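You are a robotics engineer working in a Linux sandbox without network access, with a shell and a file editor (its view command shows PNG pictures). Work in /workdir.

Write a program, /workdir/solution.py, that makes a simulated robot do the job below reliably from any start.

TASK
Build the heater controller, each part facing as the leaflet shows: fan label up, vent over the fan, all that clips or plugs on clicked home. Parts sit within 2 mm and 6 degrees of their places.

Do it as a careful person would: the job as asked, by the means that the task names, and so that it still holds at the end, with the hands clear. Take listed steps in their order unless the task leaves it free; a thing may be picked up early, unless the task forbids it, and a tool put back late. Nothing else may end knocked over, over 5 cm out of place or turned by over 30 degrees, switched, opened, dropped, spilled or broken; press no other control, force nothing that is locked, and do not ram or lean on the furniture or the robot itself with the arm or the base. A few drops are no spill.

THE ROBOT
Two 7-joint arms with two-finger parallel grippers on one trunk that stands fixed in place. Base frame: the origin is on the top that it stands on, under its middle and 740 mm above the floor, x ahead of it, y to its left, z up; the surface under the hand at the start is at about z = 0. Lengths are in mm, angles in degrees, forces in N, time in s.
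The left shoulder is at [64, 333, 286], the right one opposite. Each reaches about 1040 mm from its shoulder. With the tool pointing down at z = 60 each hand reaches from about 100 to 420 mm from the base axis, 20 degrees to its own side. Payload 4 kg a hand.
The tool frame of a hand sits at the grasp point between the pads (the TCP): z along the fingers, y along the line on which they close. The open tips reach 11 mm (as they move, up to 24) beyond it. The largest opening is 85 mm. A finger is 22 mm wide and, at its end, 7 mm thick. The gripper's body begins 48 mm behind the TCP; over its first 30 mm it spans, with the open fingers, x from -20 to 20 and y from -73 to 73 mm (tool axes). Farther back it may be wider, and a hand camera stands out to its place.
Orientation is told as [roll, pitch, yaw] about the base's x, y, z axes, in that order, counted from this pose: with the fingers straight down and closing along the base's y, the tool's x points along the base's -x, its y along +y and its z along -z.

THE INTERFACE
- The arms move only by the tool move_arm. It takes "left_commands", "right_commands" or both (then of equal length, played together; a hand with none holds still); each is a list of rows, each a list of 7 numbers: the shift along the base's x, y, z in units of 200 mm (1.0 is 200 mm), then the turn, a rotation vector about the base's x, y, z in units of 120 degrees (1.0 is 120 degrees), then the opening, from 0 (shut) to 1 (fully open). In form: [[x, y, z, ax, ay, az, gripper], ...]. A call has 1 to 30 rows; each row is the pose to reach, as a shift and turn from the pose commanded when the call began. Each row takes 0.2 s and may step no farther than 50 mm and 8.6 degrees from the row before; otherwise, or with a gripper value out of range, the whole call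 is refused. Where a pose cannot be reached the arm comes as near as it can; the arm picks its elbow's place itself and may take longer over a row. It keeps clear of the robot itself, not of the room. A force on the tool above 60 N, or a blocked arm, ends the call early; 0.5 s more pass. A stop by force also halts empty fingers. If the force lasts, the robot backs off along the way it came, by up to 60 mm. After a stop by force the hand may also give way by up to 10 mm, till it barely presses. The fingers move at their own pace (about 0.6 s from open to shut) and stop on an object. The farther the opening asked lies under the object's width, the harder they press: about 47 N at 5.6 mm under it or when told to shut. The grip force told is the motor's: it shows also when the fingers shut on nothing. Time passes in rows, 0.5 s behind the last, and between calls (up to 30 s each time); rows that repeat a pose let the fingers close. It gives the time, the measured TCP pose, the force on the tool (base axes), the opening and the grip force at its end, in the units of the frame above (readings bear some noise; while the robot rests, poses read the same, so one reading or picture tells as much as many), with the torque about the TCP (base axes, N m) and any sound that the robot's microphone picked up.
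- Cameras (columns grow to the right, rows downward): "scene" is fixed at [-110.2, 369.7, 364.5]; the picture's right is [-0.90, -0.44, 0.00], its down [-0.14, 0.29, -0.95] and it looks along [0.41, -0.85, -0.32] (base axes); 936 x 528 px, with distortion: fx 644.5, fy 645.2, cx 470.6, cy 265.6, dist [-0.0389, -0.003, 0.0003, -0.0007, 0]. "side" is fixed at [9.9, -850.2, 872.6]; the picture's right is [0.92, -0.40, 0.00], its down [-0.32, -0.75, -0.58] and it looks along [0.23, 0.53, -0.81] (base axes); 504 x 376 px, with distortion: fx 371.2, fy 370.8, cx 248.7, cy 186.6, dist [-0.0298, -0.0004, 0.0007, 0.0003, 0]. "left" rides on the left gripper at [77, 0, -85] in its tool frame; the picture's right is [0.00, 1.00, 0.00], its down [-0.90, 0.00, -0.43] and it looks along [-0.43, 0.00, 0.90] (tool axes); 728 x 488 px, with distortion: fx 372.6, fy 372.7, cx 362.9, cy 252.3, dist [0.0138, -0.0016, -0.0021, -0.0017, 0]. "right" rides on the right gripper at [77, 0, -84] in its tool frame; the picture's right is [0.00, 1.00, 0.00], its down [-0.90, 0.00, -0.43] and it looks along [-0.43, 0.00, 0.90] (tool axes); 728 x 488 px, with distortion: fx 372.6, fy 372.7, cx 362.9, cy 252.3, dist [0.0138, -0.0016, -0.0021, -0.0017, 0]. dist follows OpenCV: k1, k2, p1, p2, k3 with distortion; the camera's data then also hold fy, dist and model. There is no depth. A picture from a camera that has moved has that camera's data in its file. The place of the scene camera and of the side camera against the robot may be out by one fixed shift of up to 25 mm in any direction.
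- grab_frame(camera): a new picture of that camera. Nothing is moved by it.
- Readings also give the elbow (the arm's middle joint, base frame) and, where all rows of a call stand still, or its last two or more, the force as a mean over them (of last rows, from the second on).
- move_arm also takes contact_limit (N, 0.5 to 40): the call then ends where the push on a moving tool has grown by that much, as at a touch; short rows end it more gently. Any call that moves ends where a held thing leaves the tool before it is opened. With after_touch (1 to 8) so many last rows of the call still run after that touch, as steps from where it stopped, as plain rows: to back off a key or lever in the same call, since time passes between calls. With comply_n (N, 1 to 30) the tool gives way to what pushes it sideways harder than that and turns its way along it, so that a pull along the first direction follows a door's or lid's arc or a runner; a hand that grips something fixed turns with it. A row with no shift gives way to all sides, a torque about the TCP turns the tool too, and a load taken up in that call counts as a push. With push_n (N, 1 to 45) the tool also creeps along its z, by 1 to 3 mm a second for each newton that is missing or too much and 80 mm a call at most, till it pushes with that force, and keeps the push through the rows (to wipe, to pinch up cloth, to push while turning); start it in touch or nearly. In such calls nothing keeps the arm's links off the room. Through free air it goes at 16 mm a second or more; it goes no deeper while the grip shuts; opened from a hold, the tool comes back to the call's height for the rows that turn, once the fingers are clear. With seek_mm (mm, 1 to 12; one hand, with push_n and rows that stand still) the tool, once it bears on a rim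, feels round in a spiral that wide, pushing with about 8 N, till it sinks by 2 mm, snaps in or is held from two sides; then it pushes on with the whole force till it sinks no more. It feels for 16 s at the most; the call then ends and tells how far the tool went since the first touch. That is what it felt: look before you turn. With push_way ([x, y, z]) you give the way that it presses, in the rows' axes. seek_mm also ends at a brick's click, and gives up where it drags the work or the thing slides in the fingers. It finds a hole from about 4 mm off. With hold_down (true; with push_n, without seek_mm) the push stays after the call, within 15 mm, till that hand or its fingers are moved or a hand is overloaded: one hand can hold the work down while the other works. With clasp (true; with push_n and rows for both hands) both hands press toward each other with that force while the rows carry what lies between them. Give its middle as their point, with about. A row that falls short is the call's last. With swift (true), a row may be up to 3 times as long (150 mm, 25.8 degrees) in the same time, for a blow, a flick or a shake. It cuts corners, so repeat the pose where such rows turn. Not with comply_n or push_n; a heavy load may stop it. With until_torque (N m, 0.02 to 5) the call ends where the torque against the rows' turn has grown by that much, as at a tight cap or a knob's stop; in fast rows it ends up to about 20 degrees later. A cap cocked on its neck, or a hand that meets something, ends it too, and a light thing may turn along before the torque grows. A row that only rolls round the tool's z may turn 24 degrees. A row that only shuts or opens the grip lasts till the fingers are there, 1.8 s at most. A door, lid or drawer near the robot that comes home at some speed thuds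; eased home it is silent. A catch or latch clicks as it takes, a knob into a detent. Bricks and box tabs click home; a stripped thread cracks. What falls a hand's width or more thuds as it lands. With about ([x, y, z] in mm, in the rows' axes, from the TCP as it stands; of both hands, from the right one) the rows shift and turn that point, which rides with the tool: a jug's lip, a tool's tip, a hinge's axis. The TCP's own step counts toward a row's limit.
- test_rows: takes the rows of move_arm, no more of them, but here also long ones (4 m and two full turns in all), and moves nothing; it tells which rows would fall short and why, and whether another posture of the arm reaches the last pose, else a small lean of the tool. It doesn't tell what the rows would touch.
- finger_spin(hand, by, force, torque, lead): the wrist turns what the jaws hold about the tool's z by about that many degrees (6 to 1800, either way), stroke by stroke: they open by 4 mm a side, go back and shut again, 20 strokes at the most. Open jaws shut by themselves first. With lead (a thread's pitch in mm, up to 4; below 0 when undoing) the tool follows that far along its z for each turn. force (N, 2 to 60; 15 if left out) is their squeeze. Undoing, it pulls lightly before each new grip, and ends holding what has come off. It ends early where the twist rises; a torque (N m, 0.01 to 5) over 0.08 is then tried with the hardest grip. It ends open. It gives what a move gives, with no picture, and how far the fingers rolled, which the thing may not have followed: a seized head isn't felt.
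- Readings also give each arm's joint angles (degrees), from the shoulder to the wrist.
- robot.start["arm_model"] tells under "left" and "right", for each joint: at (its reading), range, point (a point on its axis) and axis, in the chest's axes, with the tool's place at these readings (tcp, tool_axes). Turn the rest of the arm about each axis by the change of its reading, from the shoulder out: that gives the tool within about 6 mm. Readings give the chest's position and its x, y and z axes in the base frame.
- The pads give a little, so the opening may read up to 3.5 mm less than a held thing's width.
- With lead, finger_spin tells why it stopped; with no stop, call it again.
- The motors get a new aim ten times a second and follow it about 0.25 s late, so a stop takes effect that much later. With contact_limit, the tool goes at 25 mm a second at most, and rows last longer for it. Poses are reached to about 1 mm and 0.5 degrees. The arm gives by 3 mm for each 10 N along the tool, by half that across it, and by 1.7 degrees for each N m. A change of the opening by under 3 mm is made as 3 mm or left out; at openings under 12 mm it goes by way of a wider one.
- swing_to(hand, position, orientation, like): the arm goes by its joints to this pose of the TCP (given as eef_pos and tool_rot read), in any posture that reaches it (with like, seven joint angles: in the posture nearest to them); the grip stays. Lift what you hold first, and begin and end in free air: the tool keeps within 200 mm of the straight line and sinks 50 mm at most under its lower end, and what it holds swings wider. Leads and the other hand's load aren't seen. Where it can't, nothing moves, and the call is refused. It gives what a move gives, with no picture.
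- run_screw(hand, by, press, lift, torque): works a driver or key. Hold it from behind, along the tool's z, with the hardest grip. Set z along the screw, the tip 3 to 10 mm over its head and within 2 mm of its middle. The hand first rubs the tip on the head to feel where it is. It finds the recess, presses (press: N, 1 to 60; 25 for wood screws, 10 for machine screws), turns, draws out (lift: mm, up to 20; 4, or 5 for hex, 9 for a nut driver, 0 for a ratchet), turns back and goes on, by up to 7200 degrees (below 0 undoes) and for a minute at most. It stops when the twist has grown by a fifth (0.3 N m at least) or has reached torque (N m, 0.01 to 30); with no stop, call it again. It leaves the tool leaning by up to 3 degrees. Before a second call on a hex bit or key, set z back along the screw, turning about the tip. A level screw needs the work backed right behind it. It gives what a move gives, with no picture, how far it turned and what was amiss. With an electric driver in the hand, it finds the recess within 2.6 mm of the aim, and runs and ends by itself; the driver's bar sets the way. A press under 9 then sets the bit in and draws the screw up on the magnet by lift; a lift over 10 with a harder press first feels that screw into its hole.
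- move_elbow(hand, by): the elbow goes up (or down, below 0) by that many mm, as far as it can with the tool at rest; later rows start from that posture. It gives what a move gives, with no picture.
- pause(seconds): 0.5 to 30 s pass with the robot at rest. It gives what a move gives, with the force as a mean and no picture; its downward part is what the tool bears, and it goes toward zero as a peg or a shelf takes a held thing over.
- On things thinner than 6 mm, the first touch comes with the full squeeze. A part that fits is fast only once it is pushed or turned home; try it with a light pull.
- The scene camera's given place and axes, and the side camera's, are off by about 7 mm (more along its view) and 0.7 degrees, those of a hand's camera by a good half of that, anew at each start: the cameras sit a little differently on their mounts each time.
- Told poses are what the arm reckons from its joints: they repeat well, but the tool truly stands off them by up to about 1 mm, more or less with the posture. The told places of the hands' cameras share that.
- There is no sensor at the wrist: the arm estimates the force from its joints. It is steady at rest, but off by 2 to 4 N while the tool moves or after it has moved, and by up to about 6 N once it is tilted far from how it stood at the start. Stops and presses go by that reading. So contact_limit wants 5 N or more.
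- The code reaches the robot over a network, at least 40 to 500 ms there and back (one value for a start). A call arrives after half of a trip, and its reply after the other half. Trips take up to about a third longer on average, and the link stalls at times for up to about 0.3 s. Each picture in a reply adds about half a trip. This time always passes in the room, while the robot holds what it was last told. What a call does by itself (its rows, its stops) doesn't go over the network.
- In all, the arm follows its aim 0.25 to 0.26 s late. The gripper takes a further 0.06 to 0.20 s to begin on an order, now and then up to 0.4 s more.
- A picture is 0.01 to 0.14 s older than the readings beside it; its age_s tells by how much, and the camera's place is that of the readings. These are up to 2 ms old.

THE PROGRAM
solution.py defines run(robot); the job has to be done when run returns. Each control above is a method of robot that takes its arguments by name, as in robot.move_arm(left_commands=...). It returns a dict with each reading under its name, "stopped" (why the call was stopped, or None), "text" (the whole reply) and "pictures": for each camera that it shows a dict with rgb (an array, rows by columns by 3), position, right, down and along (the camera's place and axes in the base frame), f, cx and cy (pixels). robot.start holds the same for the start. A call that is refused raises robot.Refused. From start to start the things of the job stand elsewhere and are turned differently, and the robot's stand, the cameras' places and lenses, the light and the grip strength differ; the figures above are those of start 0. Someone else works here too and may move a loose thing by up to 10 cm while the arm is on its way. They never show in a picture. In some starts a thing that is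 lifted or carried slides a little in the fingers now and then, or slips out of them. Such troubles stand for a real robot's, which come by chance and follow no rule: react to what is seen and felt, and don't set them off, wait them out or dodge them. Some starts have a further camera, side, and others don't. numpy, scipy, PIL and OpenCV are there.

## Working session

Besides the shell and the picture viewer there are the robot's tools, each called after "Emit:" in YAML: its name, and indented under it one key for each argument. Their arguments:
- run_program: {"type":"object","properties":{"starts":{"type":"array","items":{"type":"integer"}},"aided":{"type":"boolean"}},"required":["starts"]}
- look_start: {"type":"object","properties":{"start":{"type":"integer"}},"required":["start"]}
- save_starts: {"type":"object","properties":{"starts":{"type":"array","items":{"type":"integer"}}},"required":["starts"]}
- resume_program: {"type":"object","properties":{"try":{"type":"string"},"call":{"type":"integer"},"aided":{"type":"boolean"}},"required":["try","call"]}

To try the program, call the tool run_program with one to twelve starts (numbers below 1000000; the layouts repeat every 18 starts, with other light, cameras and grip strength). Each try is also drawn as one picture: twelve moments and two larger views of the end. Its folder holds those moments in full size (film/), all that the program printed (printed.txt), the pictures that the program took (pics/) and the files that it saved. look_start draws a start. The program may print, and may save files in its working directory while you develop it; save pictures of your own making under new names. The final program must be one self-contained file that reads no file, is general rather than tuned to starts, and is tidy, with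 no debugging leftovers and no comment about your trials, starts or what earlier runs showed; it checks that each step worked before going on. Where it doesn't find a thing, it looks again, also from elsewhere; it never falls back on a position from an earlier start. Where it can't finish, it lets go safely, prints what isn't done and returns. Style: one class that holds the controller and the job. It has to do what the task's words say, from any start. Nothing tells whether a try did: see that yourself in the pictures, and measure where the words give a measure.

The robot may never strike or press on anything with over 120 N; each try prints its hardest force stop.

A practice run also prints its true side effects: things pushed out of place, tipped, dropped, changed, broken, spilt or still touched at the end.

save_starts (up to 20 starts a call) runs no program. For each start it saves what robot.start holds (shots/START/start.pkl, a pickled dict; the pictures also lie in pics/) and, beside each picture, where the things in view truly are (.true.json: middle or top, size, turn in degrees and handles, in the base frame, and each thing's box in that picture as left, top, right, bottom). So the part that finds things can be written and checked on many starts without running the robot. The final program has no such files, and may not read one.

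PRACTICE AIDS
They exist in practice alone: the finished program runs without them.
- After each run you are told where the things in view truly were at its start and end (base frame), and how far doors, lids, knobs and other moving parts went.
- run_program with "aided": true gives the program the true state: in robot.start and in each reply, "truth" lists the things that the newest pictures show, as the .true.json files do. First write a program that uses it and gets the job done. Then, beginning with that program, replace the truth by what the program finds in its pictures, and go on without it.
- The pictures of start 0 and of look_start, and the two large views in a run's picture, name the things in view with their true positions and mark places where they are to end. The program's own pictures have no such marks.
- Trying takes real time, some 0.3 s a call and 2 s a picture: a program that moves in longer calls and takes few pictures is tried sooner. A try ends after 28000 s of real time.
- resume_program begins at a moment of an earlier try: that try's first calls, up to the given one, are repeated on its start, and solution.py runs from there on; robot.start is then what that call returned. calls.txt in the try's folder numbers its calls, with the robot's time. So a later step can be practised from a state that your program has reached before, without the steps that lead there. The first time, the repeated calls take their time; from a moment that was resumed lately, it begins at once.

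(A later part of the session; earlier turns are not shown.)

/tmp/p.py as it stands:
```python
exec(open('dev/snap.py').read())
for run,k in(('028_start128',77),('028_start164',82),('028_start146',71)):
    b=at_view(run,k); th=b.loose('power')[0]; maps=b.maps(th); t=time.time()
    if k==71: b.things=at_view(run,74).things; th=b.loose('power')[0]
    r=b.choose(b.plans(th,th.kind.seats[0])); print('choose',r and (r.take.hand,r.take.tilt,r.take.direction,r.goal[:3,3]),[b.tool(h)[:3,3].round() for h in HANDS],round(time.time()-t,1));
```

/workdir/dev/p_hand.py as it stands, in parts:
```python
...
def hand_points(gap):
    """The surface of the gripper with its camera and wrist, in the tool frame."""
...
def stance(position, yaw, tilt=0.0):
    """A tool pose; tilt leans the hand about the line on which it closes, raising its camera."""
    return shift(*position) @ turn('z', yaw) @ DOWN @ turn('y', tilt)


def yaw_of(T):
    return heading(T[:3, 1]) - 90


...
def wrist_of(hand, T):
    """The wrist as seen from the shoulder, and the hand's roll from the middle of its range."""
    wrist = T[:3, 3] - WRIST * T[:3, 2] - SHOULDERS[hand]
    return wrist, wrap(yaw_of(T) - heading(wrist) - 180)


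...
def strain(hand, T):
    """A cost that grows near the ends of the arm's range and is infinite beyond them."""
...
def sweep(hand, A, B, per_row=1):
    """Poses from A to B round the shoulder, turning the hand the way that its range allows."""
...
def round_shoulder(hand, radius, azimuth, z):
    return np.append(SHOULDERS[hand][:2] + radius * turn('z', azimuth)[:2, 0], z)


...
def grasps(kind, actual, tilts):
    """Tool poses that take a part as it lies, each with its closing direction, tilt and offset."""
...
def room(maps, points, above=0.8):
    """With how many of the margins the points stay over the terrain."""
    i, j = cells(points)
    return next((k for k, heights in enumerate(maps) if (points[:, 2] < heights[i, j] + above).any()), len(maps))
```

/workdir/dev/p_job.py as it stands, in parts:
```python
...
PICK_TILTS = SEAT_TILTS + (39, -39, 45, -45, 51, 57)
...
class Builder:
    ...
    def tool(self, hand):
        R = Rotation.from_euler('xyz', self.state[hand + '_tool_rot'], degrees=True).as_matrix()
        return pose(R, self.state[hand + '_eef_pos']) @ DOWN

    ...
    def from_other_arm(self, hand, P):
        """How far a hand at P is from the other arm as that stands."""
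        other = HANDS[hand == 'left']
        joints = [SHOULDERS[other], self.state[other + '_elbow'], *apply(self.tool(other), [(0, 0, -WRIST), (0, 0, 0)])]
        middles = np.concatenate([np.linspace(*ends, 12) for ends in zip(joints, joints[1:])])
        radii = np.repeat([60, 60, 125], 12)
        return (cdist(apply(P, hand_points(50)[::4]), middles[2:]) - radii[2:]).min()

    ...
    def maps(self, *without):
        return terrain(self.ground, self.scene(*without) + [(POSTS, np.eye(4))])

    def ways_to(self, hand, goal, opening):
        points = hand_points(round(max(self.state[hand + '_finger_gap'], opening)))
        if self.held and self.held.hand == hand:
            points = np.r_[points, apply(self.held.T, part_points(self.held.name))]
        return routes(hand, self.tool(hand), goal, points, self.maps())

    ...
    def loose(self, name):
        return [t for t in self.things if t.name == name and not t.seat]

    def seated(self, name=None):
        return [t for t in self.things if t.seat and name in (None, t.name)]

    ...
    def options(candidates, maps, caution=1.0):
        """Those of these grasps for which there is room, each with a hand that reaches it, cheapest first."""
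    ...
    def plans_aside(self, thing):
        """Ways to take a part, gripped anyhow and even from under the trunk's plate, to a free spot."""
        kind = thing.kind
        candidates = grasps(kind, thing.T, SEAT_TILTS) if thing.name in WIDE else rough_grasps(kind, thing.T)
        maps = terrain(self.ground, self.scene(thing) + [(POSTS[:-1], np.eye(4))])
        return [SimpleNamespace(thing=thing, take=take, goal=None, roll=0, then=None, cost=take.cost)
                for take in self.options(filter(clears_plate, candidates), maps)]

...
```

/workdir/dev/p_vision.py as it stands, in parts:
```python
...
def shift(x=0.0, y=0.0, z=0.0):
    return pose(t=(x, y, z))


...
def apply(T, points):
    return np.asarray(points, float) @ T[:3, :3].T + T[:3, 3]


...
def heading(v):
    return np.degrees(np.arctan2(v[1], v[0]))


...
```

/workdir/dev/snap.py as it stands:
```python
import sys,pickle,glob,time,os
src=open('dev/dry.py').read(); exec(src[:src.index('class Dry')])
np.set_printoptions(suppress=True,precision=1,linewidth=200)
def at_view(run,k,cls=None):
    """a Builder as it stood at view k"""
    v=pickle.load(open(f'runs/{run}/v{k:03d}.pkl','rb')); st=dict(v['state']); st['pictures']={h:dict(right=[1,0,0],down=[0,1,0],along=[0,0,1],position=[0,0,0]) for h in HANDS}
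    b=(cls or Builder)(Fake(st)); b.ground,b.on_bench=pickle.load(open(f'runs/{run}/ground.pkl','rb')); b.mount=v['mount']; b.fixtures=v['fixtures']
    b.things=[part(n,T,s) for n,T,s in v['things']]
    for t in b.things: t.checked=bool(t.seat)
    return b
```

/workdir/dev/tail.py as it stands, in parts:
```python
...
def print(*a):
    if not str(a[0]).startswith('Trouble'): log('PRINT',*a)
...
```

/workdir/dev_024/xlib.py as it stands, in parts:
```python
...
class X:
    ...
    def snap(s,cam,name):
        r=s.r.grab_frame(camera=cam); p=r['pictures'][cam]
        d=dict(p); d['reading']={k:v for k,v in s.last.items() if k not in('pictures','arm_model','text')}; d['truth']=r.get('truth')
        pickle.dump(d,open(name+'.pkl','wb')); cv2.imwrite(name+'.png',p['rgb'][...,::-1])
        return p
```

```bash
cd /workdir && cat dev/dry.py && cat dev/tail.py && cat dev/p_parts.py && cat dev/p_head.py
```

```text
import sys,pickle,time,os
exec(''.join(open('dev/p_%s.py'%n).read() for n in ('head','parts','vision','find','hand','job')))
np.set_printoptions(suppress=True,precision=1)
class Fake:
    class Refused(Exception): pass
    def __init__(s,st): s.start=dict(st); s.st=dict(s.start); s.rows=0
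    def test_rows(s,**k): return {}
    def move_arm(s,**k):
        h='left' if 'left_commands' in k else 'right'; rows=np.array(k[h+'_commands']); s.rows+=len(rows)+3
        R=Rotation.from_rotvec(np.r_[[[0,0,0]],rows[:,3:6]]*120,degrees=True)
        assert np.degrees((R[1:]*R[:-1].inv()).magnitude()).max()<8.6 and np.linalg.norm(np.diff(np.r_[[[0,0,0]],rows[:,:3]],axis=0),axis=1).max()<.25
        st=dict(s.st); st[h+'_eef_pos']=np.array(st[h+'_eef_pos'])+rows[-1,:3]*200
        st[h+'_tool_rot']=(R[-1]*Rotation.from_euler('xyz',st[h+'_tool_rot'],degrees=True)).as_euler('xyz',degrees=True); st[h+'_finger_gap']=rows[-1,6]*85; st['stopped']=None
        s.st=st; s.elbow(h); return st
    def elbow(s,h):
        st=s.st; T=pose(Rotation.from_euler('xyz',st[h+'_tool_rot'],degrees=True).as_matrix(),st[h+'_eef_pos'])@DOWN; w=wrist_of(h,T)[0]; sp=np.linalg.norm(w); o=np.hypot(*w[:2])
        r=np.arctan2(w[2],o)+np.arccos(np.clip((UPPER_ARM**2+sp**2-FOREARM**2)/(2*UPPER_ARM*sp),-1,1)); st[h+'_elbow']=SHOULDERS[h]+UPPER_ARM*np.append(np.cos(r)*w[:2]/o,np.sin(r)); st[h+'_joint angles']=[0,30,0,80,0,80,0]
    def move_elbow(s,hand,by): s.st=dict(s.st); s.elbow(hand); return s.st
class Dry(Builder):
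    def survey(s):
        s.ground,free,th=pickle.load(open(f'/tmp/world{s.n}.pkl','rb')); s.on_bench=free
        for h in HANDS: T=s.tool(h); s.follow(h,line(T,stance(T[:3,3],heading(wrist_of(h,T)[0])+300)))
        s.things=[part(n,T) for n,T in th]
    def look(s,h): return None
    def refit(s,*a): return True
    def refit_assembly(s,*a): return True
    def notice(s,*a): return False
    def is_gripped(s): return True
    def secure(s,t):
        if t.kind.snaps and os.environ.get('PRESS'):
            s.set_grip(t.hand,0); u=[]
            for _ in range(2):
                g=s.reach_top(t,u); print('P'+('NONE' if g is None else '%s%d/%d'%(g.hand[0],g.tilt,np.linalg.norm((t.T[:3,3]-SHOULDERS[g.hand])[:2]))),end=' ')
        t.checked=True
    def review(s,v): return True
    def is_twisted(s,h): return False
    def make_room(s,n): raise RuntimeError('no way')
    def raise_elbow(s,*a): pass
    def check_hold(s,*a): pass
    def push(s,hand,goal,*a): s.glide(hand,goal); return 0,True,False
    def park(s,h):
        was=h in s.parked; super().park(h)
        if not was: print(f'[{h[0]}{heading(s.tool(h)[:3,3]-SHOULDERS[h]):.0f}]',end=' ')
    def trace(s,w,*a):
        if w=='TROUBLE': raise KeyError(a[0])
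        if w=='plan':
            p=a[0]; print(f"{p.thing.name[:3]}:{p.take.hand[0]}{p.take.tilt or ''}{'' if p.direct else '>%d'%p.roll}({p.cost:.0f})",end=' ')
import os
if os.environ.get('DBG'):
    def choose(s,plans):
        plans=sorted(plans,key=lambda p:p.cost); r=Builder.choose(s,plans)
        if r and r.thing.name==os.environ['DBG']:
            print('\n  at',r.thing.T[:3,3].round(),'axis',round(heading(r.thing.T[:3,2])),'up',r.thing.T[2,:3].round(),'rank',[p is r for p in plans].index(True),'flips',[(p.take.hand[0],p.take.direction,p.take.tilt,round(p.cost,1),len(getattr(p,'spots',[0]*99))) for p in plans if getattr(p,'roll',0)][:6],'->',(r.goal@r.held.T)[:3,3].round(),round(heading((r.goal@r.held.T)[:3,2])),end=' ')
        return r
    Dry.choose=choose
for n in map(int,sys.argv[1:]):
    t=time.time(); b=Dry(Fake(pickle.load(open(f'shots/{n}/start.pkl','rb')))); b.n=n; print(n,end=': ')
    try: b.build()
    except KeyError as e:
        print('FAIL',e); things,seat=b.last; th=things[0]
        ends=b.options(th.kind,b.seat_pose(th,seat),SEAT_TILTS,b.maps(th)); print('  seat',b.seat_pose(th,seat)[:3,3],[(o.hand[0],o.direction,o.tilt,round(o.cost,1)) for o in ends[:6]])
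        for th in things: print('  ',th.T[:3,3],round(heading(th.T[:3,2])),[(o.hand[0],o.direction,o.tilt,round(o.cost,1)) for o in b.options(th.kind,th.T,PICK_TILTS,b.maps(th)) if th.T[2,2]>.9 or abs(o.tilt)>35][:8])
    print(' sim',round(b.robot.rows*.2),'real',round(time.time()-t))
RESUME=None
LIMIT=7500
DROPS={}
import os, pickle, traceback, time as _time, builtins
np.set_printoptions(suppress=True, precision=2, linewidth=200)
_log=open('log.txt','w')
def log(*a): builtins.print(*a,file=_log,flush=True)
def print(*a):
    if not str(a[0]).startswith('Trouble'): log('PRINT',*a)
def _draw(v,solids,T,others,size=420,pad=25,shaded=False):
    c=project(v,apply(T,corners(solids))); lo=np.clip(c.min(0)-pad,0,v.size-20).astype(int); hi=np.clip(c.max(0)+pad,lo+19,v.size).astype(int)
    s=size/max(hi-lo)
    im=cv2.resize(np.clip(v.rgb[lo[1]:hi[1],lo[0]:hi[0]],0,255).astype(np.uint8),None,fx=s,fy=s,interpolation=cv2.INTER_CUBIC)
    try:
        e=predict_edges(v,solids,T,others,seen_shades(v,solids,T,others) if shaded else SHADES); at=project(v,apply(T,e.points)); match_edges(e,T,2.5); er=edge_error(e,T)
        for p,w,r in zip(at,e.weight,er):
            q=(p-lo+.5)*s-.5; cv2.circle(im,(int(q[0]*16),int(q[1]*16)),16,(0,255,255) if w>.5 and abs(r)<.7 else (255,0,255),-1,cv2.LINE_AA,4)
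    except Exception: pass
    return im
def x6(D): return np.r_[D[:3,3],rotation_vector(D)]
class Spy:
    def __init__(s,r): s.r=r; s.start=r.start; s.Refused=r.Refused; s.n=0; s.pic=None; s.fails=0
    def __getattr__(s,k):
        f=getattr(s.r,k)
        def g(**kw):
            if _time.time()-T0>LIMIT: raise TimeoutError('dev limit')
            s.n+=1; r=f(**kw)
            if k=='move_elbow': log(f'   elbow {kw["hand"]} t={r["t"]}',r[kw['hand']+'_joint angles'])
            if k=='grab_frame': s.pic=r['pictures'][kw['camera']]
            if k=='test_rows' and 'fall short' in ' '.join(r):
                s.fails=getattr(s,'fails',0)+1
                if s.fails<12: log('   test_rows:',r['text'][:200].replace('\n',' ').replace('(1 is at the shoulder)',''))
            if k=='move_arm':
                h='left' if 'left_commands' in kw else 'right'; o={a:b for a,b in kw.items() if 'commands' not in a}
                extra={a:b for a,b in r.items() if not a.startswith(('left','right','chest')) and a not in('text','pictures','stopped','t','truth')}
                extra.pop('heard',0) if getattr(s,'quiet',0) else 0
                if r['stopped'] or extra or 'push_n' in o or 'out of reach' in r['text']:
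                    log(f'   #{s.n} t={r["t"]}',o,r[h+'_eef_pos'],'F',r[h+'_force'],'gap',r[h+'_finger_gap'],'STOP:',str(r['stopped'])[:110],extra.get('heard',''),('SHORT',r[h+'_joint angles']) if 'out of reach' in r['text'] else '')
            return r
        return g
def slim(t): return SimpleNamespace(**{k:v for k,v in vars(t).items() if k not in('kind','sightings')})
class Dev(Builder):
    k=0; steps=[]; done=0; skip=0
    def look(self,hand):
        v=super().look(hand); Dev.k+=1; v.k=Dev.k
        p=dict(self.robot.pic); p['rgb']=cv2.imencode('.png',p['rgb'])[1]
        pickle.dump(dict(pic=p,state={k:x for k,x in self.state.items() if k not in('pictures','arm_model')},hand=hand,mount=self.mount,white=v.white,fixtures=self.fixtures,
            things=[(t.name,t.T,t.seat) for t in self.things],held=self.held and (self.held.name,self.held.T,self.held.width)),open(f'v{v.k:03d}.pkl','wb'))
        return v
    def survey(self):
        if RESUME:
            d=pickle.load(open(RESUME,'rb')); self.ground,self.on_bench=pickle.load(open(os.path.dirname(RESUME)+'/ground.pkl','rb')); vars(self).update(d)
            for t in self.things: t.kind=KINDS[t.name]
        else:
            super().survey()
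            log('survey',' '.join(f'{t.name[:3]}{t.score:.2f}'+'?'*int(t.doubtful) for t in self.things)); log({h:x6(inverse(twist(np.r_[77,0,-84.5,-19.983,-20.003,88.43]))@m) for h,m in self.mount.items()})
        pickle.dump((self.ground,self.on_bench),open('ground.pkl','wb'))
    if RESUME:
        def __init__(self,robot):
            self.robot,self.state=robot,robot.pause(seconds=.5); self.held=None
    def fit(self,name,seat):
        d={k:v for k,v in vars(self).items() if k not in('robot','state','ground','on_bench','things')}; d['things']=[slim(t) for t in self.things]
        pickle.dump(d,open(f's{self.robot.n:04d}.pkl','wb')); log(f'== {name} #{self.robot.n} t={self.state["t"]} real={_time.time()-T0:.0f}')
        try: super().fit(name,seat)
        except RuntimeError as e:
            if not DROPS: raise
            log('GAVE UP Error',e); Dev.given.append((name,seat)); self.stand_back()
    given=[]
    def open_seats(self): return [s for s in super().open_seats() if s not in Dev.given]
    def untwist(self,hand):
        q=self.state[hand+'_joint angles']; super().untwist(hand); log('  UNTWIST',hand,q,self.state[hand+'_joint angles'])
    def follow(self,hand,poses,**o):
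        h=self.held
        if h and DROPS.get(h.name) and len(poses)>7 and not o and not getattr(self,'nodrop',0):
            DROPS[h.name]-=1; k=int(RNG.integers(3,min(len(poses)-1,16))); kw=self.rows(hand,poses[:k+2])
            for r in kw[hand+'_commands'][k-1:]: r[6]=min(1,(h.width+12)/85)
            self.state=self.robot.move_arm(**kw); self.play(hand,[self.tool(hand)]*4); log(f'  INJECT left the tool row {k}/{len(poses)}',self.tool(hand)[:3,3].round()); raise RuntimeError('injected')
        return super().follow(hand,poses,**o)
    def raise_elbow(self,hand):
        r=self.elbow_room(hand)
        if r<35: log('   elbow WALL',round(r+110),self.state[hand+'_elbow'],self.has_drifted(hand))
        super().raise_elbow(hand)
    def recover(self):
        self.nodrop=1
        try: super().recover()
        finally: self.nodrop=0
    def push(self,*a):
        self.robot.quiet=1
        try: return super().push(*a)
        finally: self.robot.quiet=0
    def save(self,tag,v,solids,T,others): cv2.imwrite(f'o{v.k:03d}_{tag}.png',_draw(v,solids,T,others,shaded=tag in('held','seated'))[...,::-1])
    def trace(self,what,*a):
        if what=='refit':
            name,v,solids,T0,T,others,s=a; log(f'  v{v.k} refit {name} s={s:.2f} d',T[:3,3]-T0[:3,3],round(float(rotation_vector(T@inverse(T0))[2]),2),'z',T[2,3].round(2)); self.save(name,v,solids,T,others)
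        elif what=='plan':
            p=a[0]; t=p.take; log(f' PLAN #{self.robot.n} {p.thing.name} {t.hand} dir={t.direction} tilt={t.tilt} cost={p.cost:.1f}','direct spin %d'%p.spin if p.direct else 'stage roll %d'%p.roll,t.P[:3,3].round(),'->',p.goal[:3,3].round())
        elif what=='noticed':
            for t in a[0]: log(f'  v{a[1].k} NOTICED {t.name} {t.score:.2f}',t.T[:3,3].round(),'up',t.T[2,:3].round(1)); self.save('noticed',a[1],t.kind.solids,t.T,self.scene(t))
        elif what=='inspected':
            th,vs,sc,T=a; vs=[v for v in vs if v]; log(f'  v{Dev.k} INSPECT {th.name} {sc:.2f} views {len(vs)}',*(() if T is None else (T[:3,3].round(),'up',T[2,:3].round(2),'was',th.T[2,:3].round(1))))
            for v in vs: self.save('insp',v,th.kind.solids,T,self.scene(th))
        elif what=='held':
            v=SimpleNamespace(**vars(a[0])); v.blind=v.blind[:-1]; log(f'  v{v.k} held {self.held.name} slide={a[3]:.1f} q={a[2]:.2f} gap',v.gap); self.save('held',v,self.held.kind.solids,a[1],self.scene())
        elif what=='staged':
            v=SimpleNamespace(**vars(a[0])); T0=v.tool@self.held.T; T,q=fit_in_hand(v,self.held.kind.solids,T0,self.scene()); v.blind=v.blind[:-1]
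            log(f'  v{v.k} staged {self.held.name} slide={(T-T0)[:3,3]@v.tool[:3,0]:.1f} q={q:.2f} gap',v.gap); self.save('held',v,self.held.kind.solids,T0,self.scene())
        elif what=='seated':
            th,v,T,q,s=a; log(f'  v{v.k} seated {th.name} q={q:.2f} a={s:.2f}',T[:3,3]-th.T[:3,3],round(float(rotation_vector(T@inverse(th.T))[2]),1)); self.save('seated',v,th.kind.solids,T,self.scene(th))
        elif what=='aim': Dev.steps=[str((self.tool(a[0])-a[1])[:2,3])]
        elif what=='step':
            h,f,heard=a; Dev.steps.append(f'{h:.1f}:{f[2]:.0f}'+('' if np.hypot(*f[:2])<4 else f'({f[0]:.0f},{f[1]:.0f})')+(f'<{heard}>' if heard else ''))
        elif what=='pushed':
            h,g,rest=a; log('  push',*Dev.steps,'| left',(self.tool(h)-g)[:3,3],(self.force(h)-rest).round(),self.state.get('heard') or ''); Dev.steps=[]
        elif what=='extra': log('  runners-up',' '.join(f'{t.name[:3]}{t.score:.2f}@{np.linalg.norm(t.T[:2,3]-self.known("base")[0].T[:2,3]):.0f}' for t in a[0] if t.score>.42 and not any(t is o for o in self.things)))
        elif what=='TROUBLE' and not isinstance(a[0],RuntimeError): log('  TROUBLE',traceback.format_exc())
        else: log(' ',what,*a)
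T0=_time.time()
def run(robot):
    b=Dev(Spy(robot))
    global RNG; RNG=np.random.default_rng(int(abs(robot.start['left_eef_pos'][0]*10)))
    try: b.build()
    except Exception: log(traceback.format_exc())
    try: b.stand_back()
    except Exception: log(traceback.format_exc())
    log('END t',b.state['t'],'real',round(_time.time()-T0),'calls',b.robot.n)


def kind(solids, host, seats, turns, grips, tip, entry, floor=0.0, centre=(0, 0), snaps=True):
    """A part. Its seats are told in its host's frame; turns is how many turns about its z look alike.
    grips maps the directions in which the fingers may close to its width; they meet it at centre,
    their tips at height tip and above floor. entry is how far above a seat it first touches."""
    return SimpleNamespace(solids=np.array(solids, float), host=host, seats=seats, count=len(seats) or 1, turns=turns,
                           grips=grips, point=np.array([*centre, tip], float), entry=entry, floor=floor, snaps=snaps)


def all_round(width):
    return dict.fromkeys(range(0, 360, 15), width)


def two_ways(along_x, along_y):
    return {0: along_x, 90: along_y, 180: along_x, 270: along_y}


def one_way(along_y):
    return {90: along_y, 270: along_y}


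ROUND = 360
PINS = [(x, y) for x in (-73, 17) for y in (21, -21)]
HOLES = [(x + 28, y) for x, y in PINS]
SHAFTS = [(-62, -30), (62, -30)]
# The parts in the leaflet's order. The base's x points to the fan, its y away from the front.
KINDS = {
    'base': kind(
        box('grey', 187, 119, 0, 5) + fence('grey', 180.3, 112.1, 3.2, 5, 12)
        + fence('grey', 47, 47, 3.2, 5, 11.3, 59, 26) + fence('grey', 26.9, 40.9, 3.2, 5, 11.3, 47, -30)
        + fence('grey', 20, 30.7, 3.2, 5, 11.3, 75, -30)
        + [solid for x, y in PINS for solid in rod('grey', 4.9, 5, 24, x, y)],
        None, [], 1, {}, tip=0, entry=0),
    'spacer': kind(
        rod('orange', 12, 0, 10) + rod('hole', 5.3, -0.05, 10.05),
        'base', [(x, y, 5) for x, y in PINS], ROUND, all_round(12), tip=3.5, entry=18.5, snaps=False),
    'board': kind(
        box('laminate', 104, 56, 0, 2)
        + fence('black', 17.2, 21.1, 2.4, 2, 8.7, -29) + fence('black', 17.2, 21.1, 2.4, 2, 8.7, -9)
        + fence('black', 19.3, 33.1, 2.4, 2, 8.7, 12) + fence('lime', 14.2, 25.2, 2.4, 2, 8.7, 30.6)
        + [solid for x, y in HOLES for solid in rod('hole', 5.7, -0.05, 2.05, x, y)],
        'base', [(-28, 0, 15)], 1, one_way(33.1), tip=3.5, entry=8.5, floor=2, centre=(11, 0), snaps=False),
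    'clip': kind(
        rod('yellow', 13, 0, 11.5) + rod('hole', 5, -0.05, 0),
        'base', [(x, y, 17) for x, y in PINS], ROUND, all_round(13), tip=4, entry=6.5),
    'relay': kind(
        box('black', 12, 16, 0, 7) + box('blue', 16, 19, 7, 22),
        'board', [(-29, 0, 2), (-9, 0, 2)], 2, two_ways(16, 19), tip=13, entry=7, floor=11.6),
    'radio': kind(
        box('black', 14, 28, 0, 7.5) + box('red', 18, 34, 7.5, 9.1) + box('metal', 16, 18, 9.1, 17, 0, -5)
        + box('copper', 14, 9, 9.1, 9.2, 0, 11),
        'board', [(12, 0, 2)], 1, one_way(18), tip=10.5, entry=7, floor=9.1, centre=(0, -5)),
    'plug': kind(
        box('black', 9, 20, 0, 7) + box('lime', 12, 22, 7, 20),
        'board', [(30.6, 0, 2)], 2, two_ways(12, 22), tip=13, entry=7, floor=11.6),
    'fan': kind(
        box('black', 40, 40, 0, 20) + rod('white', 15.6, 20, 20.1),
        'base', [(59, 26, 5)], 4, two_ways(40, 40), tip=9.5, entry=7, floor=7, snaps=False),
    'sensor': kind(
        box('white', 13, 24, 0, 24)
        + [box('hole', 13.1, 3.2, z, z + 2, 0, y)[0] for y in (-7.5, -2.5, 2.5, 7.5) for z in (10, 14, 18)],
        'base', [(75, -30, 5)], 2, two_ways(13, 24), tip=11, entry=7, floor=7, snaps=False),
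    'power': kind(
        box('purple', 20, 34, 0, 21) + box('white', 13, 28, 21, 21.1),
        'base', [(47, -30, 5)], 2, two_ways(20, 34), tip=10, entry=7, floor=7, snaps=False),
    'hood': kind(
        box('black', 187, 119, 0, 42) + fence('black', 56.4, 34.5, 3, 42, 50)
        + fence('white', 46.3, 42.3, 1.7, 42, 42.1, 61, 26)
        + [solid for x, y in SHAFTS for solid in rod('metal', 10, 42, 44, x, y) + rod('metal', 5.7, 44, 52, x, y)],
        'base', [(0, 0, 5)], 1, two_ways(56.4, 34.5), tip=43.5, entry=7, floor=42),
    'display': kind(
        box('white', 50, 28, 0, 19) + box('lcd', 44, 22, 19, 19.1) + box('black', 44, 8, 19, 19.12, 0, -7),
        'hood', [(0, 0, 42)], 1, two_ways(50, 28), tip=10.5, entry=8, floor=8),
    'knob': kind(
        rod('red', 20, 0, 14) + rod('hole', 6, -0.05, 0),
        'hood', [(x, y, 44) for x, y in SHAFTS], ROUND, all_round(20), tip=4, entry=8),
}
# The board is handed over on a rest, and the relays and the plug on their sides.
BOARD_REST = np.array(box('blue', 80, 44, -13, -10) + box('blue', 8, 44, -10, 0, 30) + box('blue', 8, 44, -10, 0, -30))
LYING = ('relay', 'plug')
# Wide parts stay face up wherever they land.
WIDE = ('base', 'board', 'hood')
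# These only rest in their pockets till the hood is on.
POCKETED = ('fan', 'sensor', 'power')


def part(name, T, seat=None, doubtful=False, **notes):
    """A part that stands at T. A doubtful one may be something else, or lie another way up."""
    return SimpleNamespace(name=name, kind=KINDS[name], T=T, seat=seat, doubtful=doubtful, inspected=False,
                           checked=False, **notes)
"""Builds the heater controller with two arms and their hand cameras.

Every part is a small model of boxes and rods. Fitting these models to pictures finds the parts, and a height map
made of them plans the grasps and the ways. Each step is checked by sight or feel and repeated if it went wrong.
"""
from contextlib import suppress
from functools import lru_cache
from itertools import islice, product
from types import SimpleNamespace

import cv2
import numpy as np
from scipy.spatial.distance import cdist
from scipy.spatial.transform import Rotation

# ---------------------------------------------------------------- the parts

# Materials: the colour of a face that looks up and of one that does not, with the bench balanced.
MATERIALS = {
    'bench': ((120, 150, 125), (120, 150, 125)),
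    'unknown': ((0, 0, 0), (0, 0, 0)),
    'grey': ((160, 161, 160), (56, 57, 57)),
    'black': ((55, 55, 55), (24, 28, 24)),
    'hole': ((35, 25, 20), (25, 20, 16)),
    'finger': ((130, 130, 120), (130, 130, 120)),
    'white': ((235, 232, 220), (86, 90, 76)),
    'metal': ((205, 202, 195), (92, 88, 78)),
    'orange': ((222, 124, 62), (80, 40, 14)),
    'yellow': ((231, 200, 62), (80, 70, 19)),
    'red': ((209, 67, 58), (68, 26, 20)),
    'blue': ((76, 120, 193), (31, 50, 72)),
    'purple': ((140, 105, 178), (38, 29, 54)),
    'lime': ((125, 222, 128), (38, 88, 43)),
    'laminate': ((60, 146, 79), (20, 55, 28)),
    'lcd': ((145, 154, 128), (58, 64, 48)),
    'copper': ((217, 143, 77), (84, 52, 24)),
}
MATERIAL = {name: k for k, name in enumerate(MATERIALS)}
UNKNOWN = MATERIAL['unknown']
COLOURS = np.array([top for top, _ in MATERIALS.values()], float)
FEATURES = np.array([[0.2, 0.7, 0.3], [0.2, -0.7, 0.3], [0.2, 0.0, -0.6]], np.float32)
PALETTE = np.array([c for top, side in MATERIALS.values() for c in (side, top)], float)
SHADES = PALETTE @ FEATURES
CUBE = np.array([[x, y, z] for x in (-1, 1) for y in (-1, 1) for z in (-1, 1)])
RING = np.array([[np.cos(a), np.sin(a), z] for a in np.arange(16) * np.pi / 8 for z in (-1, 1)])
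LATTICE = np.stack(np.meshgrid(*[[-0.4, -0.13, 0.13, 0.4]] * 3), -1).reshape(-1, 3)
MOUNT_SPREAD = np.array([8, 8, 8, 2, 2, 2])
ON_BENCH = np.eye(6)[[0, 1, 5]]


def box(material, width, depth, z0, z1, x=0.0, y=0.0):
    return [[x, y, (z0 + z1) / 2, width / 2, depth / 2, (z1 - z0) / 2, 0, MATERIAL[material]]]


def rod(material, diameter, z0, z1, x=0.0, y=0.0):
    return [[x, y, (z0 + z1) / 2, diameter / 2, diameter / 2, (z1 - z0) / 2, 1, MATERIAL[material]]]


def fence(material, width, depth, wall, z0, z1, x=0.0, y=0.0):
    return [solid for s in (1, -1) for solid in
            box(material, width, wall, z0, z1, x, y + s * (depth - wall) / 2)
            + box(material, wall, depth, z0, z1, x + s * (width - wall) / 2, y)]
```

```bash
cd /workdir && time python3 /tmp/p.py; ls runs/028_start164 | tail -20; tail -30 runs/028_start164/log.txt | cut -c1-220
```

```text
choose ('left', 0, 0, array([392.2, 140.2,  34.3])) [array([ 60., 790., 230.]), array([ 423., -161.,  345.])] 1.1
choose None [array([ 60., 791., 230.]), array([ 399., -118.,  345.])] 40.9
choose ('left', 0, 0, array([392.2, 140.2,  34.3])) [array([326., 530., 105.]), array([ 423., -161.,  345.])] 0.4
v066.pkl
v067.pkl
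v068.pkl
v069.pkl
v070.pkl
v071.pkl
v072.pkl
v073.pkl
v074.pkl
v075.pkl
v076.pkl
v077.pkl
v078.pkl
v079.pkl
v080.pkl
v081.pkl
v082.pkl
v083.pkl
v084.pkl
v085.pkl
  UNTWIST right [52.0, 12.0, 15.5, 86.2, -3.3, 82.3, -81.4] [56.9, 16.5, -4.1, 79.0, 1.1, 84.9, -0.9]
  v82 INSPECT power 0.64 views 1 [ -8. -89.   0.] up [-0.  0.  1.] was [ 0. -0.  1.]
  TROUBLE there is no way to take it there
  UNTWIST left [-89.8, 24.6, 0.5, 89.6, -0.2, 66.1, 0.4] [-88.7, 16.0, 1.9, 79.6, -0.5, 84.3, 0.7]
  UNTWIST right [51.6, 12.2, 15.0, 85.9, -3.2, 82.7, -81.1] [58.0, 16.4, -2.5, 79.2, 0.8, 84.7, -0.4]
  v83 INSPECT power 0.64 views 1 [ -8. -89.   0.] up [ 0. -0.  1.] was [-0.  0.  1.]
  TROUBLE there is no way to take it there
  UNTWIST left [-89.7, 24.6, 0.6, 89.7, -0.2, 65.9, 0.4] [-88.7, 16.1, 2.0, 79.5, -0.5, 84.3, 0.7]
  UNTWIST right [53.5, 11.9, 17.2, 86.4, -3.3, 82.2, -81.0] [57.6, 16.3, -3.2, 79.2, 1.0, 84.5, -0.9]
  v84 INSPECT power 0.63 views 1 [ -8. -89.   0.] up [-0.  0.  1.] was [ 0. -0.  1.]
  TROUBLE there is no way to take it there
  UNTWIST left [-89.3, 24.4, 1.1, 90.1, -0.5, 65.6, 0.6] [-88.3, 16.0, 2.5, 79.6, -0.7, 84.3, 0.8]
  UNTWIST right [51.6, 12.0, 14.8, 86.2, -3.0, 82.2, -81.4] [58.6, 16.2, -2.2, 79.4, 0.8, 84.3, -0.7]
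  v85 INSPECT power 0.63 views 1 [ -8. -89.   0.] up [ 0. -0.  1.] was [-0.  0.  1.]
  TROUBLE there is no way to take it there
Traceback (most recent call last):
  File "solution.py", line 2140, in run
    try: b.build()
         ~~~~~~~^^
  File "solution.py", line 1994, in build
    self.fit(*self.open_seats()[0])
    ~~~~~~~~^^^^^^^^^^^^^^^^^^^^^^^
  File "solution.py", line 2083, in fit
    try: super().fit(name,seat)
         ~~~~~~~~~~~^^^^^^^^^^^
  File "solution.py", line 1986, in fit
    raise RuntimeError(f'the {name}: {trouble or "it keeps getting away"}')
RuntimeError: the power: there is no way to take it there

END t 1467.9 real 2411 calls 1200
real	0m43.649s
user	0m41.844s
sys	0m0.243s
```

```bash
cd /workdir && ls runs/028_start164 | grep -v '^[vos][0-9]' ; ls runs/028 | head; grep -n "power" runs/028_start164/log.txt | head -20 | cut -c1-200; cat > /tmp/p2.py <<'E'
exec(open('dev/snap.py').read())
b=at_view('028_start164',82); th=b.loose('power')[0]; maps=b.maps(th)
print(th.T[:3,3],heading(th.T[:3,0]), b.seated('base')[0].T[:3,3])
for o in b.options(grasps(th.kind,th.T,PICK_TILTS),maps)[:20]: print(o.hand,o.direction,o.tilt,o.offset,round(o.cost,1),o.P[:3,3])
print('aside')
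for p in sorted(b.plans_aside(th),key=lambda p:p.cost)[:20]: o=p.take; print(o.hand,o.tilt,o.offset,round(o.cost,1),o.P[:3,3],round(yaw_of(o.P)))
import cv2
g=b.maps()[0]; im=np.clip(g,0,320)/320*255; im=cv2.applyColorMap(im.astype(np.uint8),cv2.COLORMAP_JET)[::-1,::-1]; cv2.imwrite('/tmp/a.png',cv2.resize(im,None,fx=.7,fy=.7))
E
python3 /tmp/p2.py
```

```text
calls.txt
film
film.png
ground.pkl
log.txt
pics
printed.txt
solution.py
215:== power #1050 t=1158.0 real=2022
223:  v81 INSPECT power 0.64 views 1 [ -8. -89.   0.] up [ 0. -0.  1.] was [0. 0. 1.]
227:  v82 INSPECT power 0.64 views 1 [ -8. -89.   0.] up [-0.  0.  1.] was [ 0. -0.  1.]
231:  v83 INSPECT power 0.64 views 1 [ -8. -89.   0.] up [ 0. -0.  1.] was [-0.  0.  1.]
235:  v84 INSPECT power 0.63 views 1 [ -8. -89.   0.] up [-0.  0.  1.] was [ 0. -0.  1.]
239:  v85 INSPECT power 0.63 views 1 [ -8. -89.   0.] up [ 0. -0.  1.] was [-0.  0.  1.]
253:RuntimeError: the power: there is no way to take it there
[ -8.2 -88.6   0. ] 169.7521812897598 [208.  114.6   0.3]
left 0 0 0 0.3 [ -8.2 -88.6  34.3]
left 0 -6 0 0.4 [ -8.6 -91.1  34.2]
left 0 -12 0 0.6 [ -9.1 -93.5  34.5]
left 0 0 3.5 0.6 [ -8.8 -92.   34.3]
left 0 -18 0 0.7 [ -9.5 -96.   34.9]
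left 0 -6 -3.5 0.8 [ -8.  -87.6  34.6]
left 0 -6 3.5 0.8 [ -9.2 -94.5  33.8]
left 0 0 -3.5 0.9 [ -7.5 -85.1  34.3]
left 0 -25 0 0.9 [ -9.  -93.3  35.1]
left 0 -12 -3.5 0.9 [ -8.5 -90.2  34.5]
left 0 -12 3.5 0.9 [ -9.7 -96.9  34.5]
left 0 -18 -3.5 1.1 [ -8.9 -92.7  34.9]
left 0 -18 3.5 1.1 [-10.1 -99.2  34.9]
left 0 -32 0 1.1 [ -9.5 -96.2  34.9]
left 0 -39 0 1.3 [-10.1 -99.   34.2]
left 0 -45 0 2.0 [ -10.5 -101.3   33.4]
right 0 0 0 4.1 [ -8.2 -88.6  34.3]
left 270 51 0 4.4 [  6.  -91.1  31.6]
right 0 0 -3.5 4.5 [ -7.5 -85.1  34.3]
right 0 0 3.5 4.8 [ -8.8 -92.   34.3]
aside
left 0 0 0.3 [ -8.2 -88.6  40.9] 80
left 0 4 0.7 [ -8.9 -92.5  40.9] 80
left 0 4 0.7 [ -8.9 -92.5  28.9] 80
left -15 0 0.7 [ -9.3 -94.8  40.1] 80
left -15 0 0.7 [ -9.3 -94.8  28. ] 80
left 0 -4 0.9 [ -7.4 -84.6  40.9] 80
left 0 8 1.1 [ -9.6 -96.4  40.9] 80
left 0 8 1.1 [ -9.6 -96.4  28.9] 80
left -30 0 1.1 [ -10.3 -100.5   37.7] 80
left -30 0 1.1 [ -10.3 -100.5   28. ] 80
left -15 -4 1.1 [ -8.6 -90.9  41.1] 80
left -15 -4 1.1 [ -8.6 -90.9  29.1] 80
left -15 4 1.1 [-10.  -98.6  39.1] 80
left -15 4 1.1 [-10.  -98.6  27.7] 80
left 0 -8 1.3 [ -6.7 -80.7  40.9] 80
left -30 -4 1.5 [ -9.7 -97.1  39.7] 80
left -30 -4 1.5 [ -9.7 -97.1  28. ] 80
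left -15 -8 1.5 [ -7.9 -87.1  42.2] 80
left -15 -8 1.5 [ -7.9 -87.1  30.1] 80
left -30 4 1.5 [ -10.9 -103.9   35.7] 80ls: cannot access 'runs/028': No such file or directory
```

View /tmp/a.png

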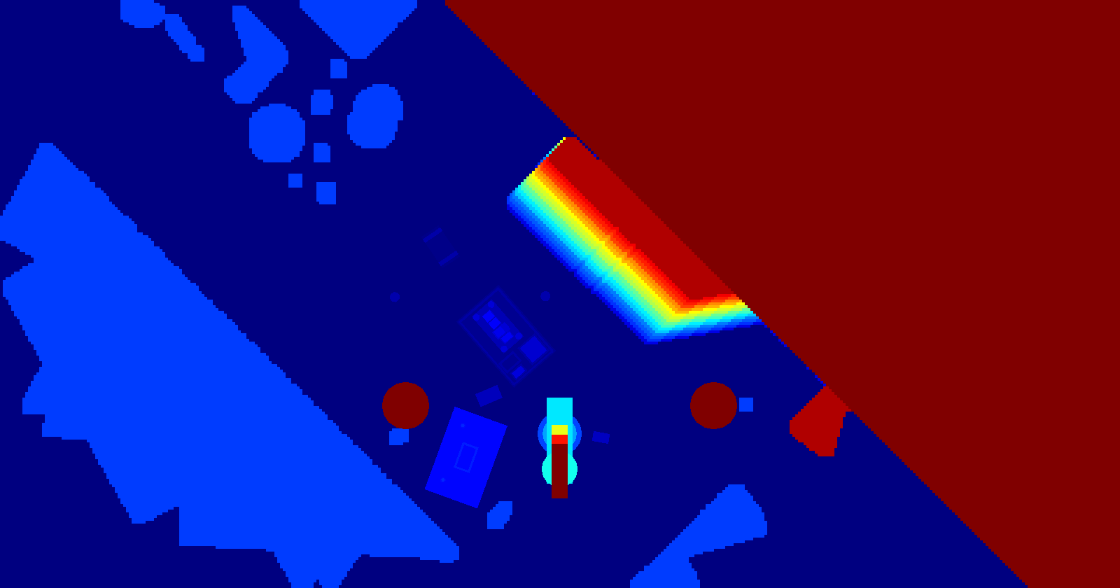

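```bash
cd /workdir && cat > /tmp/p3.py <<'E'
exec(open('dev/snap.py').read())
for run,k in(('028_start128',77),('028_start164',82)):
    b=at_view(run,k); maps=b.maps(); hand='right'
    print(b.tool(hand)[:3,3], wrist_of(hand,b.tool(hand)))
    for az in (15,18,25,32,40):
        for roll in (0,90,-90,45,-45):
            s=''
            for r,z in ((460, 230), (380, 230), (440, 450),(480,450),(400,450), (400, 345), (320, 200)):
                P=stance(round_shoulder(hand,r,az,z),az+180+roll)
                s+=f' {room(maps,apply(P,hand_points(85)),12)}/{strain(hand,P):.0f}'
            print(az,roll,s)
E
python3 /tmp/p3.py
```

```text
[ 20.1 -97.4 102.9] (array([-38.9, 230.5, 126.4]), np.float64(-119.68836420440044))
15 0  0/0 0/0 0/0 0/1 0/0 0/0 0/1
15 90  0/0 0/0 0/0 0/1 0/1 0/0 0/1
15 -90  0/0 0/0 0/0 0/1 0/1 0/0 0/1
15 45  0/0 0/0 0/0 0/1 0/0 0/0 0/1
15 -45  0/0 0/0 0/0 0/1 0/0 0/0 0/1
18 0  0/0 0/0 0/0 0/1 0/0 0/0 0/1
18 90  0/0 0/0 0/0 0/1 0/1 0/0 0/1
18 -90  0/0 0/0 0/0 0/1 0/1 0/0 0/1
18 45  0/0 0/0 0/0 0/1 0/0 0/0 0/1
18 -45  0/0 0/0 0/0 0/1 0/0 0/0 0/1
25 0  0/0 0/0 0/0 0/1 0/0 0/0 0/1
25 90  0/0 0/0 1/0 0/1 4/1 4/0 0/1
25 -90  0/0 0/0 0/0 0/1 0/1 0/0 0/1
25 45  0/0 0/0 0/0 0/1 0/0 0/0 0/1
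25 -45  0/0 0/0 0/0 0/1 0/0 0/0 0/1
32 0  0/0 0/0 4/0 4/1 4/0 4/0 0/1
32 90  0/0 0/0 4/0 4/1 4/1 4/0 0/1
32 -90  0/0 0/0 3/0 0/1 4/1 4/0 0/1
32 45  0/0 0/0 4/0 4/1 4/0 4/0 0/1
32 -45  0/0 0/0 4/0 2/1 4/0 4/0 0/1
40 0  0/0 0/0 4/0 4/1 4/0 4/0 0/1
40 90  4/0 4/0 4/0 4/1 4/1 4/0 4/1
40 -90  0/0 0/0 4/0 4/1 4/1 4/0 0/1
40 45  0/0 0/0 4/0 4/1 4/0 4/0 0/1
40 -45  0/0 0/0 4/0 4/1 4/0 4/0 0/1
[ 81.4 -87.9 102. ] (array([ 21.9, 242.6, 125.5]), np.float64(-84.83303791416284))
15 0  0/0 0/0 0/0 0/1 0/0 0/0 0/1
15 90  0/0 0/0 0/0 0/1 0/1 0/0 0/1
15 -90  0/0 0/0 0/0 0/1 0/1 0/0 0/1
15 45  0/0 0/0 0/0 0/1 0/0 0/0 0/1
15 -45  0/0 0/0 0/0 0/1 0/0 0/0 0/1
18 0  0/0 0/0 0/0 0/1 0/0 0/0 0/1
18 90  0/0 0/0 0/0 0/1 0/1 0/0 0/1
18 -90  0/0 0/0 0/0 0/1 0/1 0/0 0/1
18 45  0/0 0/0 0/0 0/1 0/0 0/0 0/1
18 -45  0/0 0/0 0/0 0/1 0/0 0/0 0/1
25 0  0/0 0/0 0/0 0/1 0/0 0/0 0/1
25 90  0/0 0/0 0/0 0/1 2/1 2/0 0/1
25 -90  0/0 0/0 0/0 0/1 0/1 0/0 0/1
25 45  0/0 0/0 0/0 0/1 0/0 0/0 0/1
25 -45  0/0 0/0 0/0 0/1 0/0 0/0 0/1
32 0  0/0 0/0 4/0 4/1 4/0 4/0 0/1
32 90  0/0 0/0 4/0 4/1 4/1 4/0 0/1
32 -90  0/0 0/0 0/0 0/1 2/1 2/0 0/1
32 45  0/0 0/0 4/0 4/1 4/0 4/0 0/1
32 -45  0/0 0/0 2/0 0/1 4/0 4/0 0/1
40 0  0/0 0/0 4/0 4/1 4/0 4/0 0/1
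40 90  4/0 4/0 4/0 4/1 4/1 4/0 4/1
40 -90  0/0 0/0 4/0 4/1 4/1 4/0 0/1
40 45  0/0 0/0 4/0 4/1 4/0 4/0 0/1
40 -45  0/0 0/0 4/0 4/1 4/0 4/0 0/1
```

```bash
cd /workdir && cat > /tmp/p3.py <<'E'
exec(open('dev/snap.py').read())
b=at_view('028_start164',82); maps=b.maps(); hand='right'
print(b.tool('left')[:3,3])
for r,z in((440,450),(480,450),(400,450),(400,345)):
    P=stance(round_shoulder(hand,r,32,z),32+180)
    ws=list(islice(b.ways_to(hand,P,0),30)); print(r,z,len(ws),[round(min(b.from_other_arm(hand,Q) for Q in w)) for w in ws], strain(hand,P))
    A=b.tool(hand); a=shift(z=z-A[2,3])@A; print(strain(hand,a),[ (room(maps,apply(Q,hand_points(85)),12),round(strain(hand,Q),1)) for Q in sweep(hand,a,P)])
E
python3 /tmp/p3.py
```

```text
[ 60.4 790.8 230.3]
440 450 20 [301, 269, 213, 299, 214, 302, 268, 301, 269, 213, 299, 214, 302, 268, 213, 301, 269, 213, 299, 214] 0.3778507519759174
inf [(4, inf), (4, inf), (4, inf), (4, inf), (4, np.float64(2.2)), (4, np.float64(1.7)), (4, np.float64(1.3)), (4, np.float64(0.8)), (4, np.float64(0.3)), (4, np.float64(0.3)), (4, np.float64(0.4))]
480 450 20 [290, 269, 213, 288, 214, 292, 268, 290, 269, 213, 288, 214, 292, 268, 213, 290, 269, 213, 288, 214] 0.7219007607861159
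inf [(4, inf), (4, inf), (4, inf), (4, inf), (4, np.float64(2.0)), (4, np.float64(1.4)), (4, np.float64(0.9)), (4, np.float64(0.4)), (4, np.float64(0.3)), (4, np.float64(0.4)), (4, np.float64(0.5)), (4, np.float64(0.7))]
400 450 17 [312, 269, 213, 214, 314, 268, 312, 269, 213, 214, 314, 268, 213, 312, 269, 213, 214] 0.42699165551650253
inf [(4, inf), (4, inf), (4, inf), (4, inf), (4, inf), (4, np.float64(2.1)), (4, np.float64(1.6)), (4, np.float64(1.2)), (4, np.float64(0.8)), (4, np.float64(0.4))]
400 345 27 [318, 268, 213, 315, 268, 212, 213, 321, 268, 212, 318, 268, 213, 315, 268, 212, 213, 321, 268, 212, 318, 268, 213, 315, 268, 212, 213] 0.3680665346164602
inf [(4, inf), (4, inf), (4, inf), (4, inf), (4, inf), (4, np.float64(2.1)), (4, np.float64(1.7)), (4, np.float64(1.2)), (4, np.float64(0.8)), (4, np.float64(0.4))]
```

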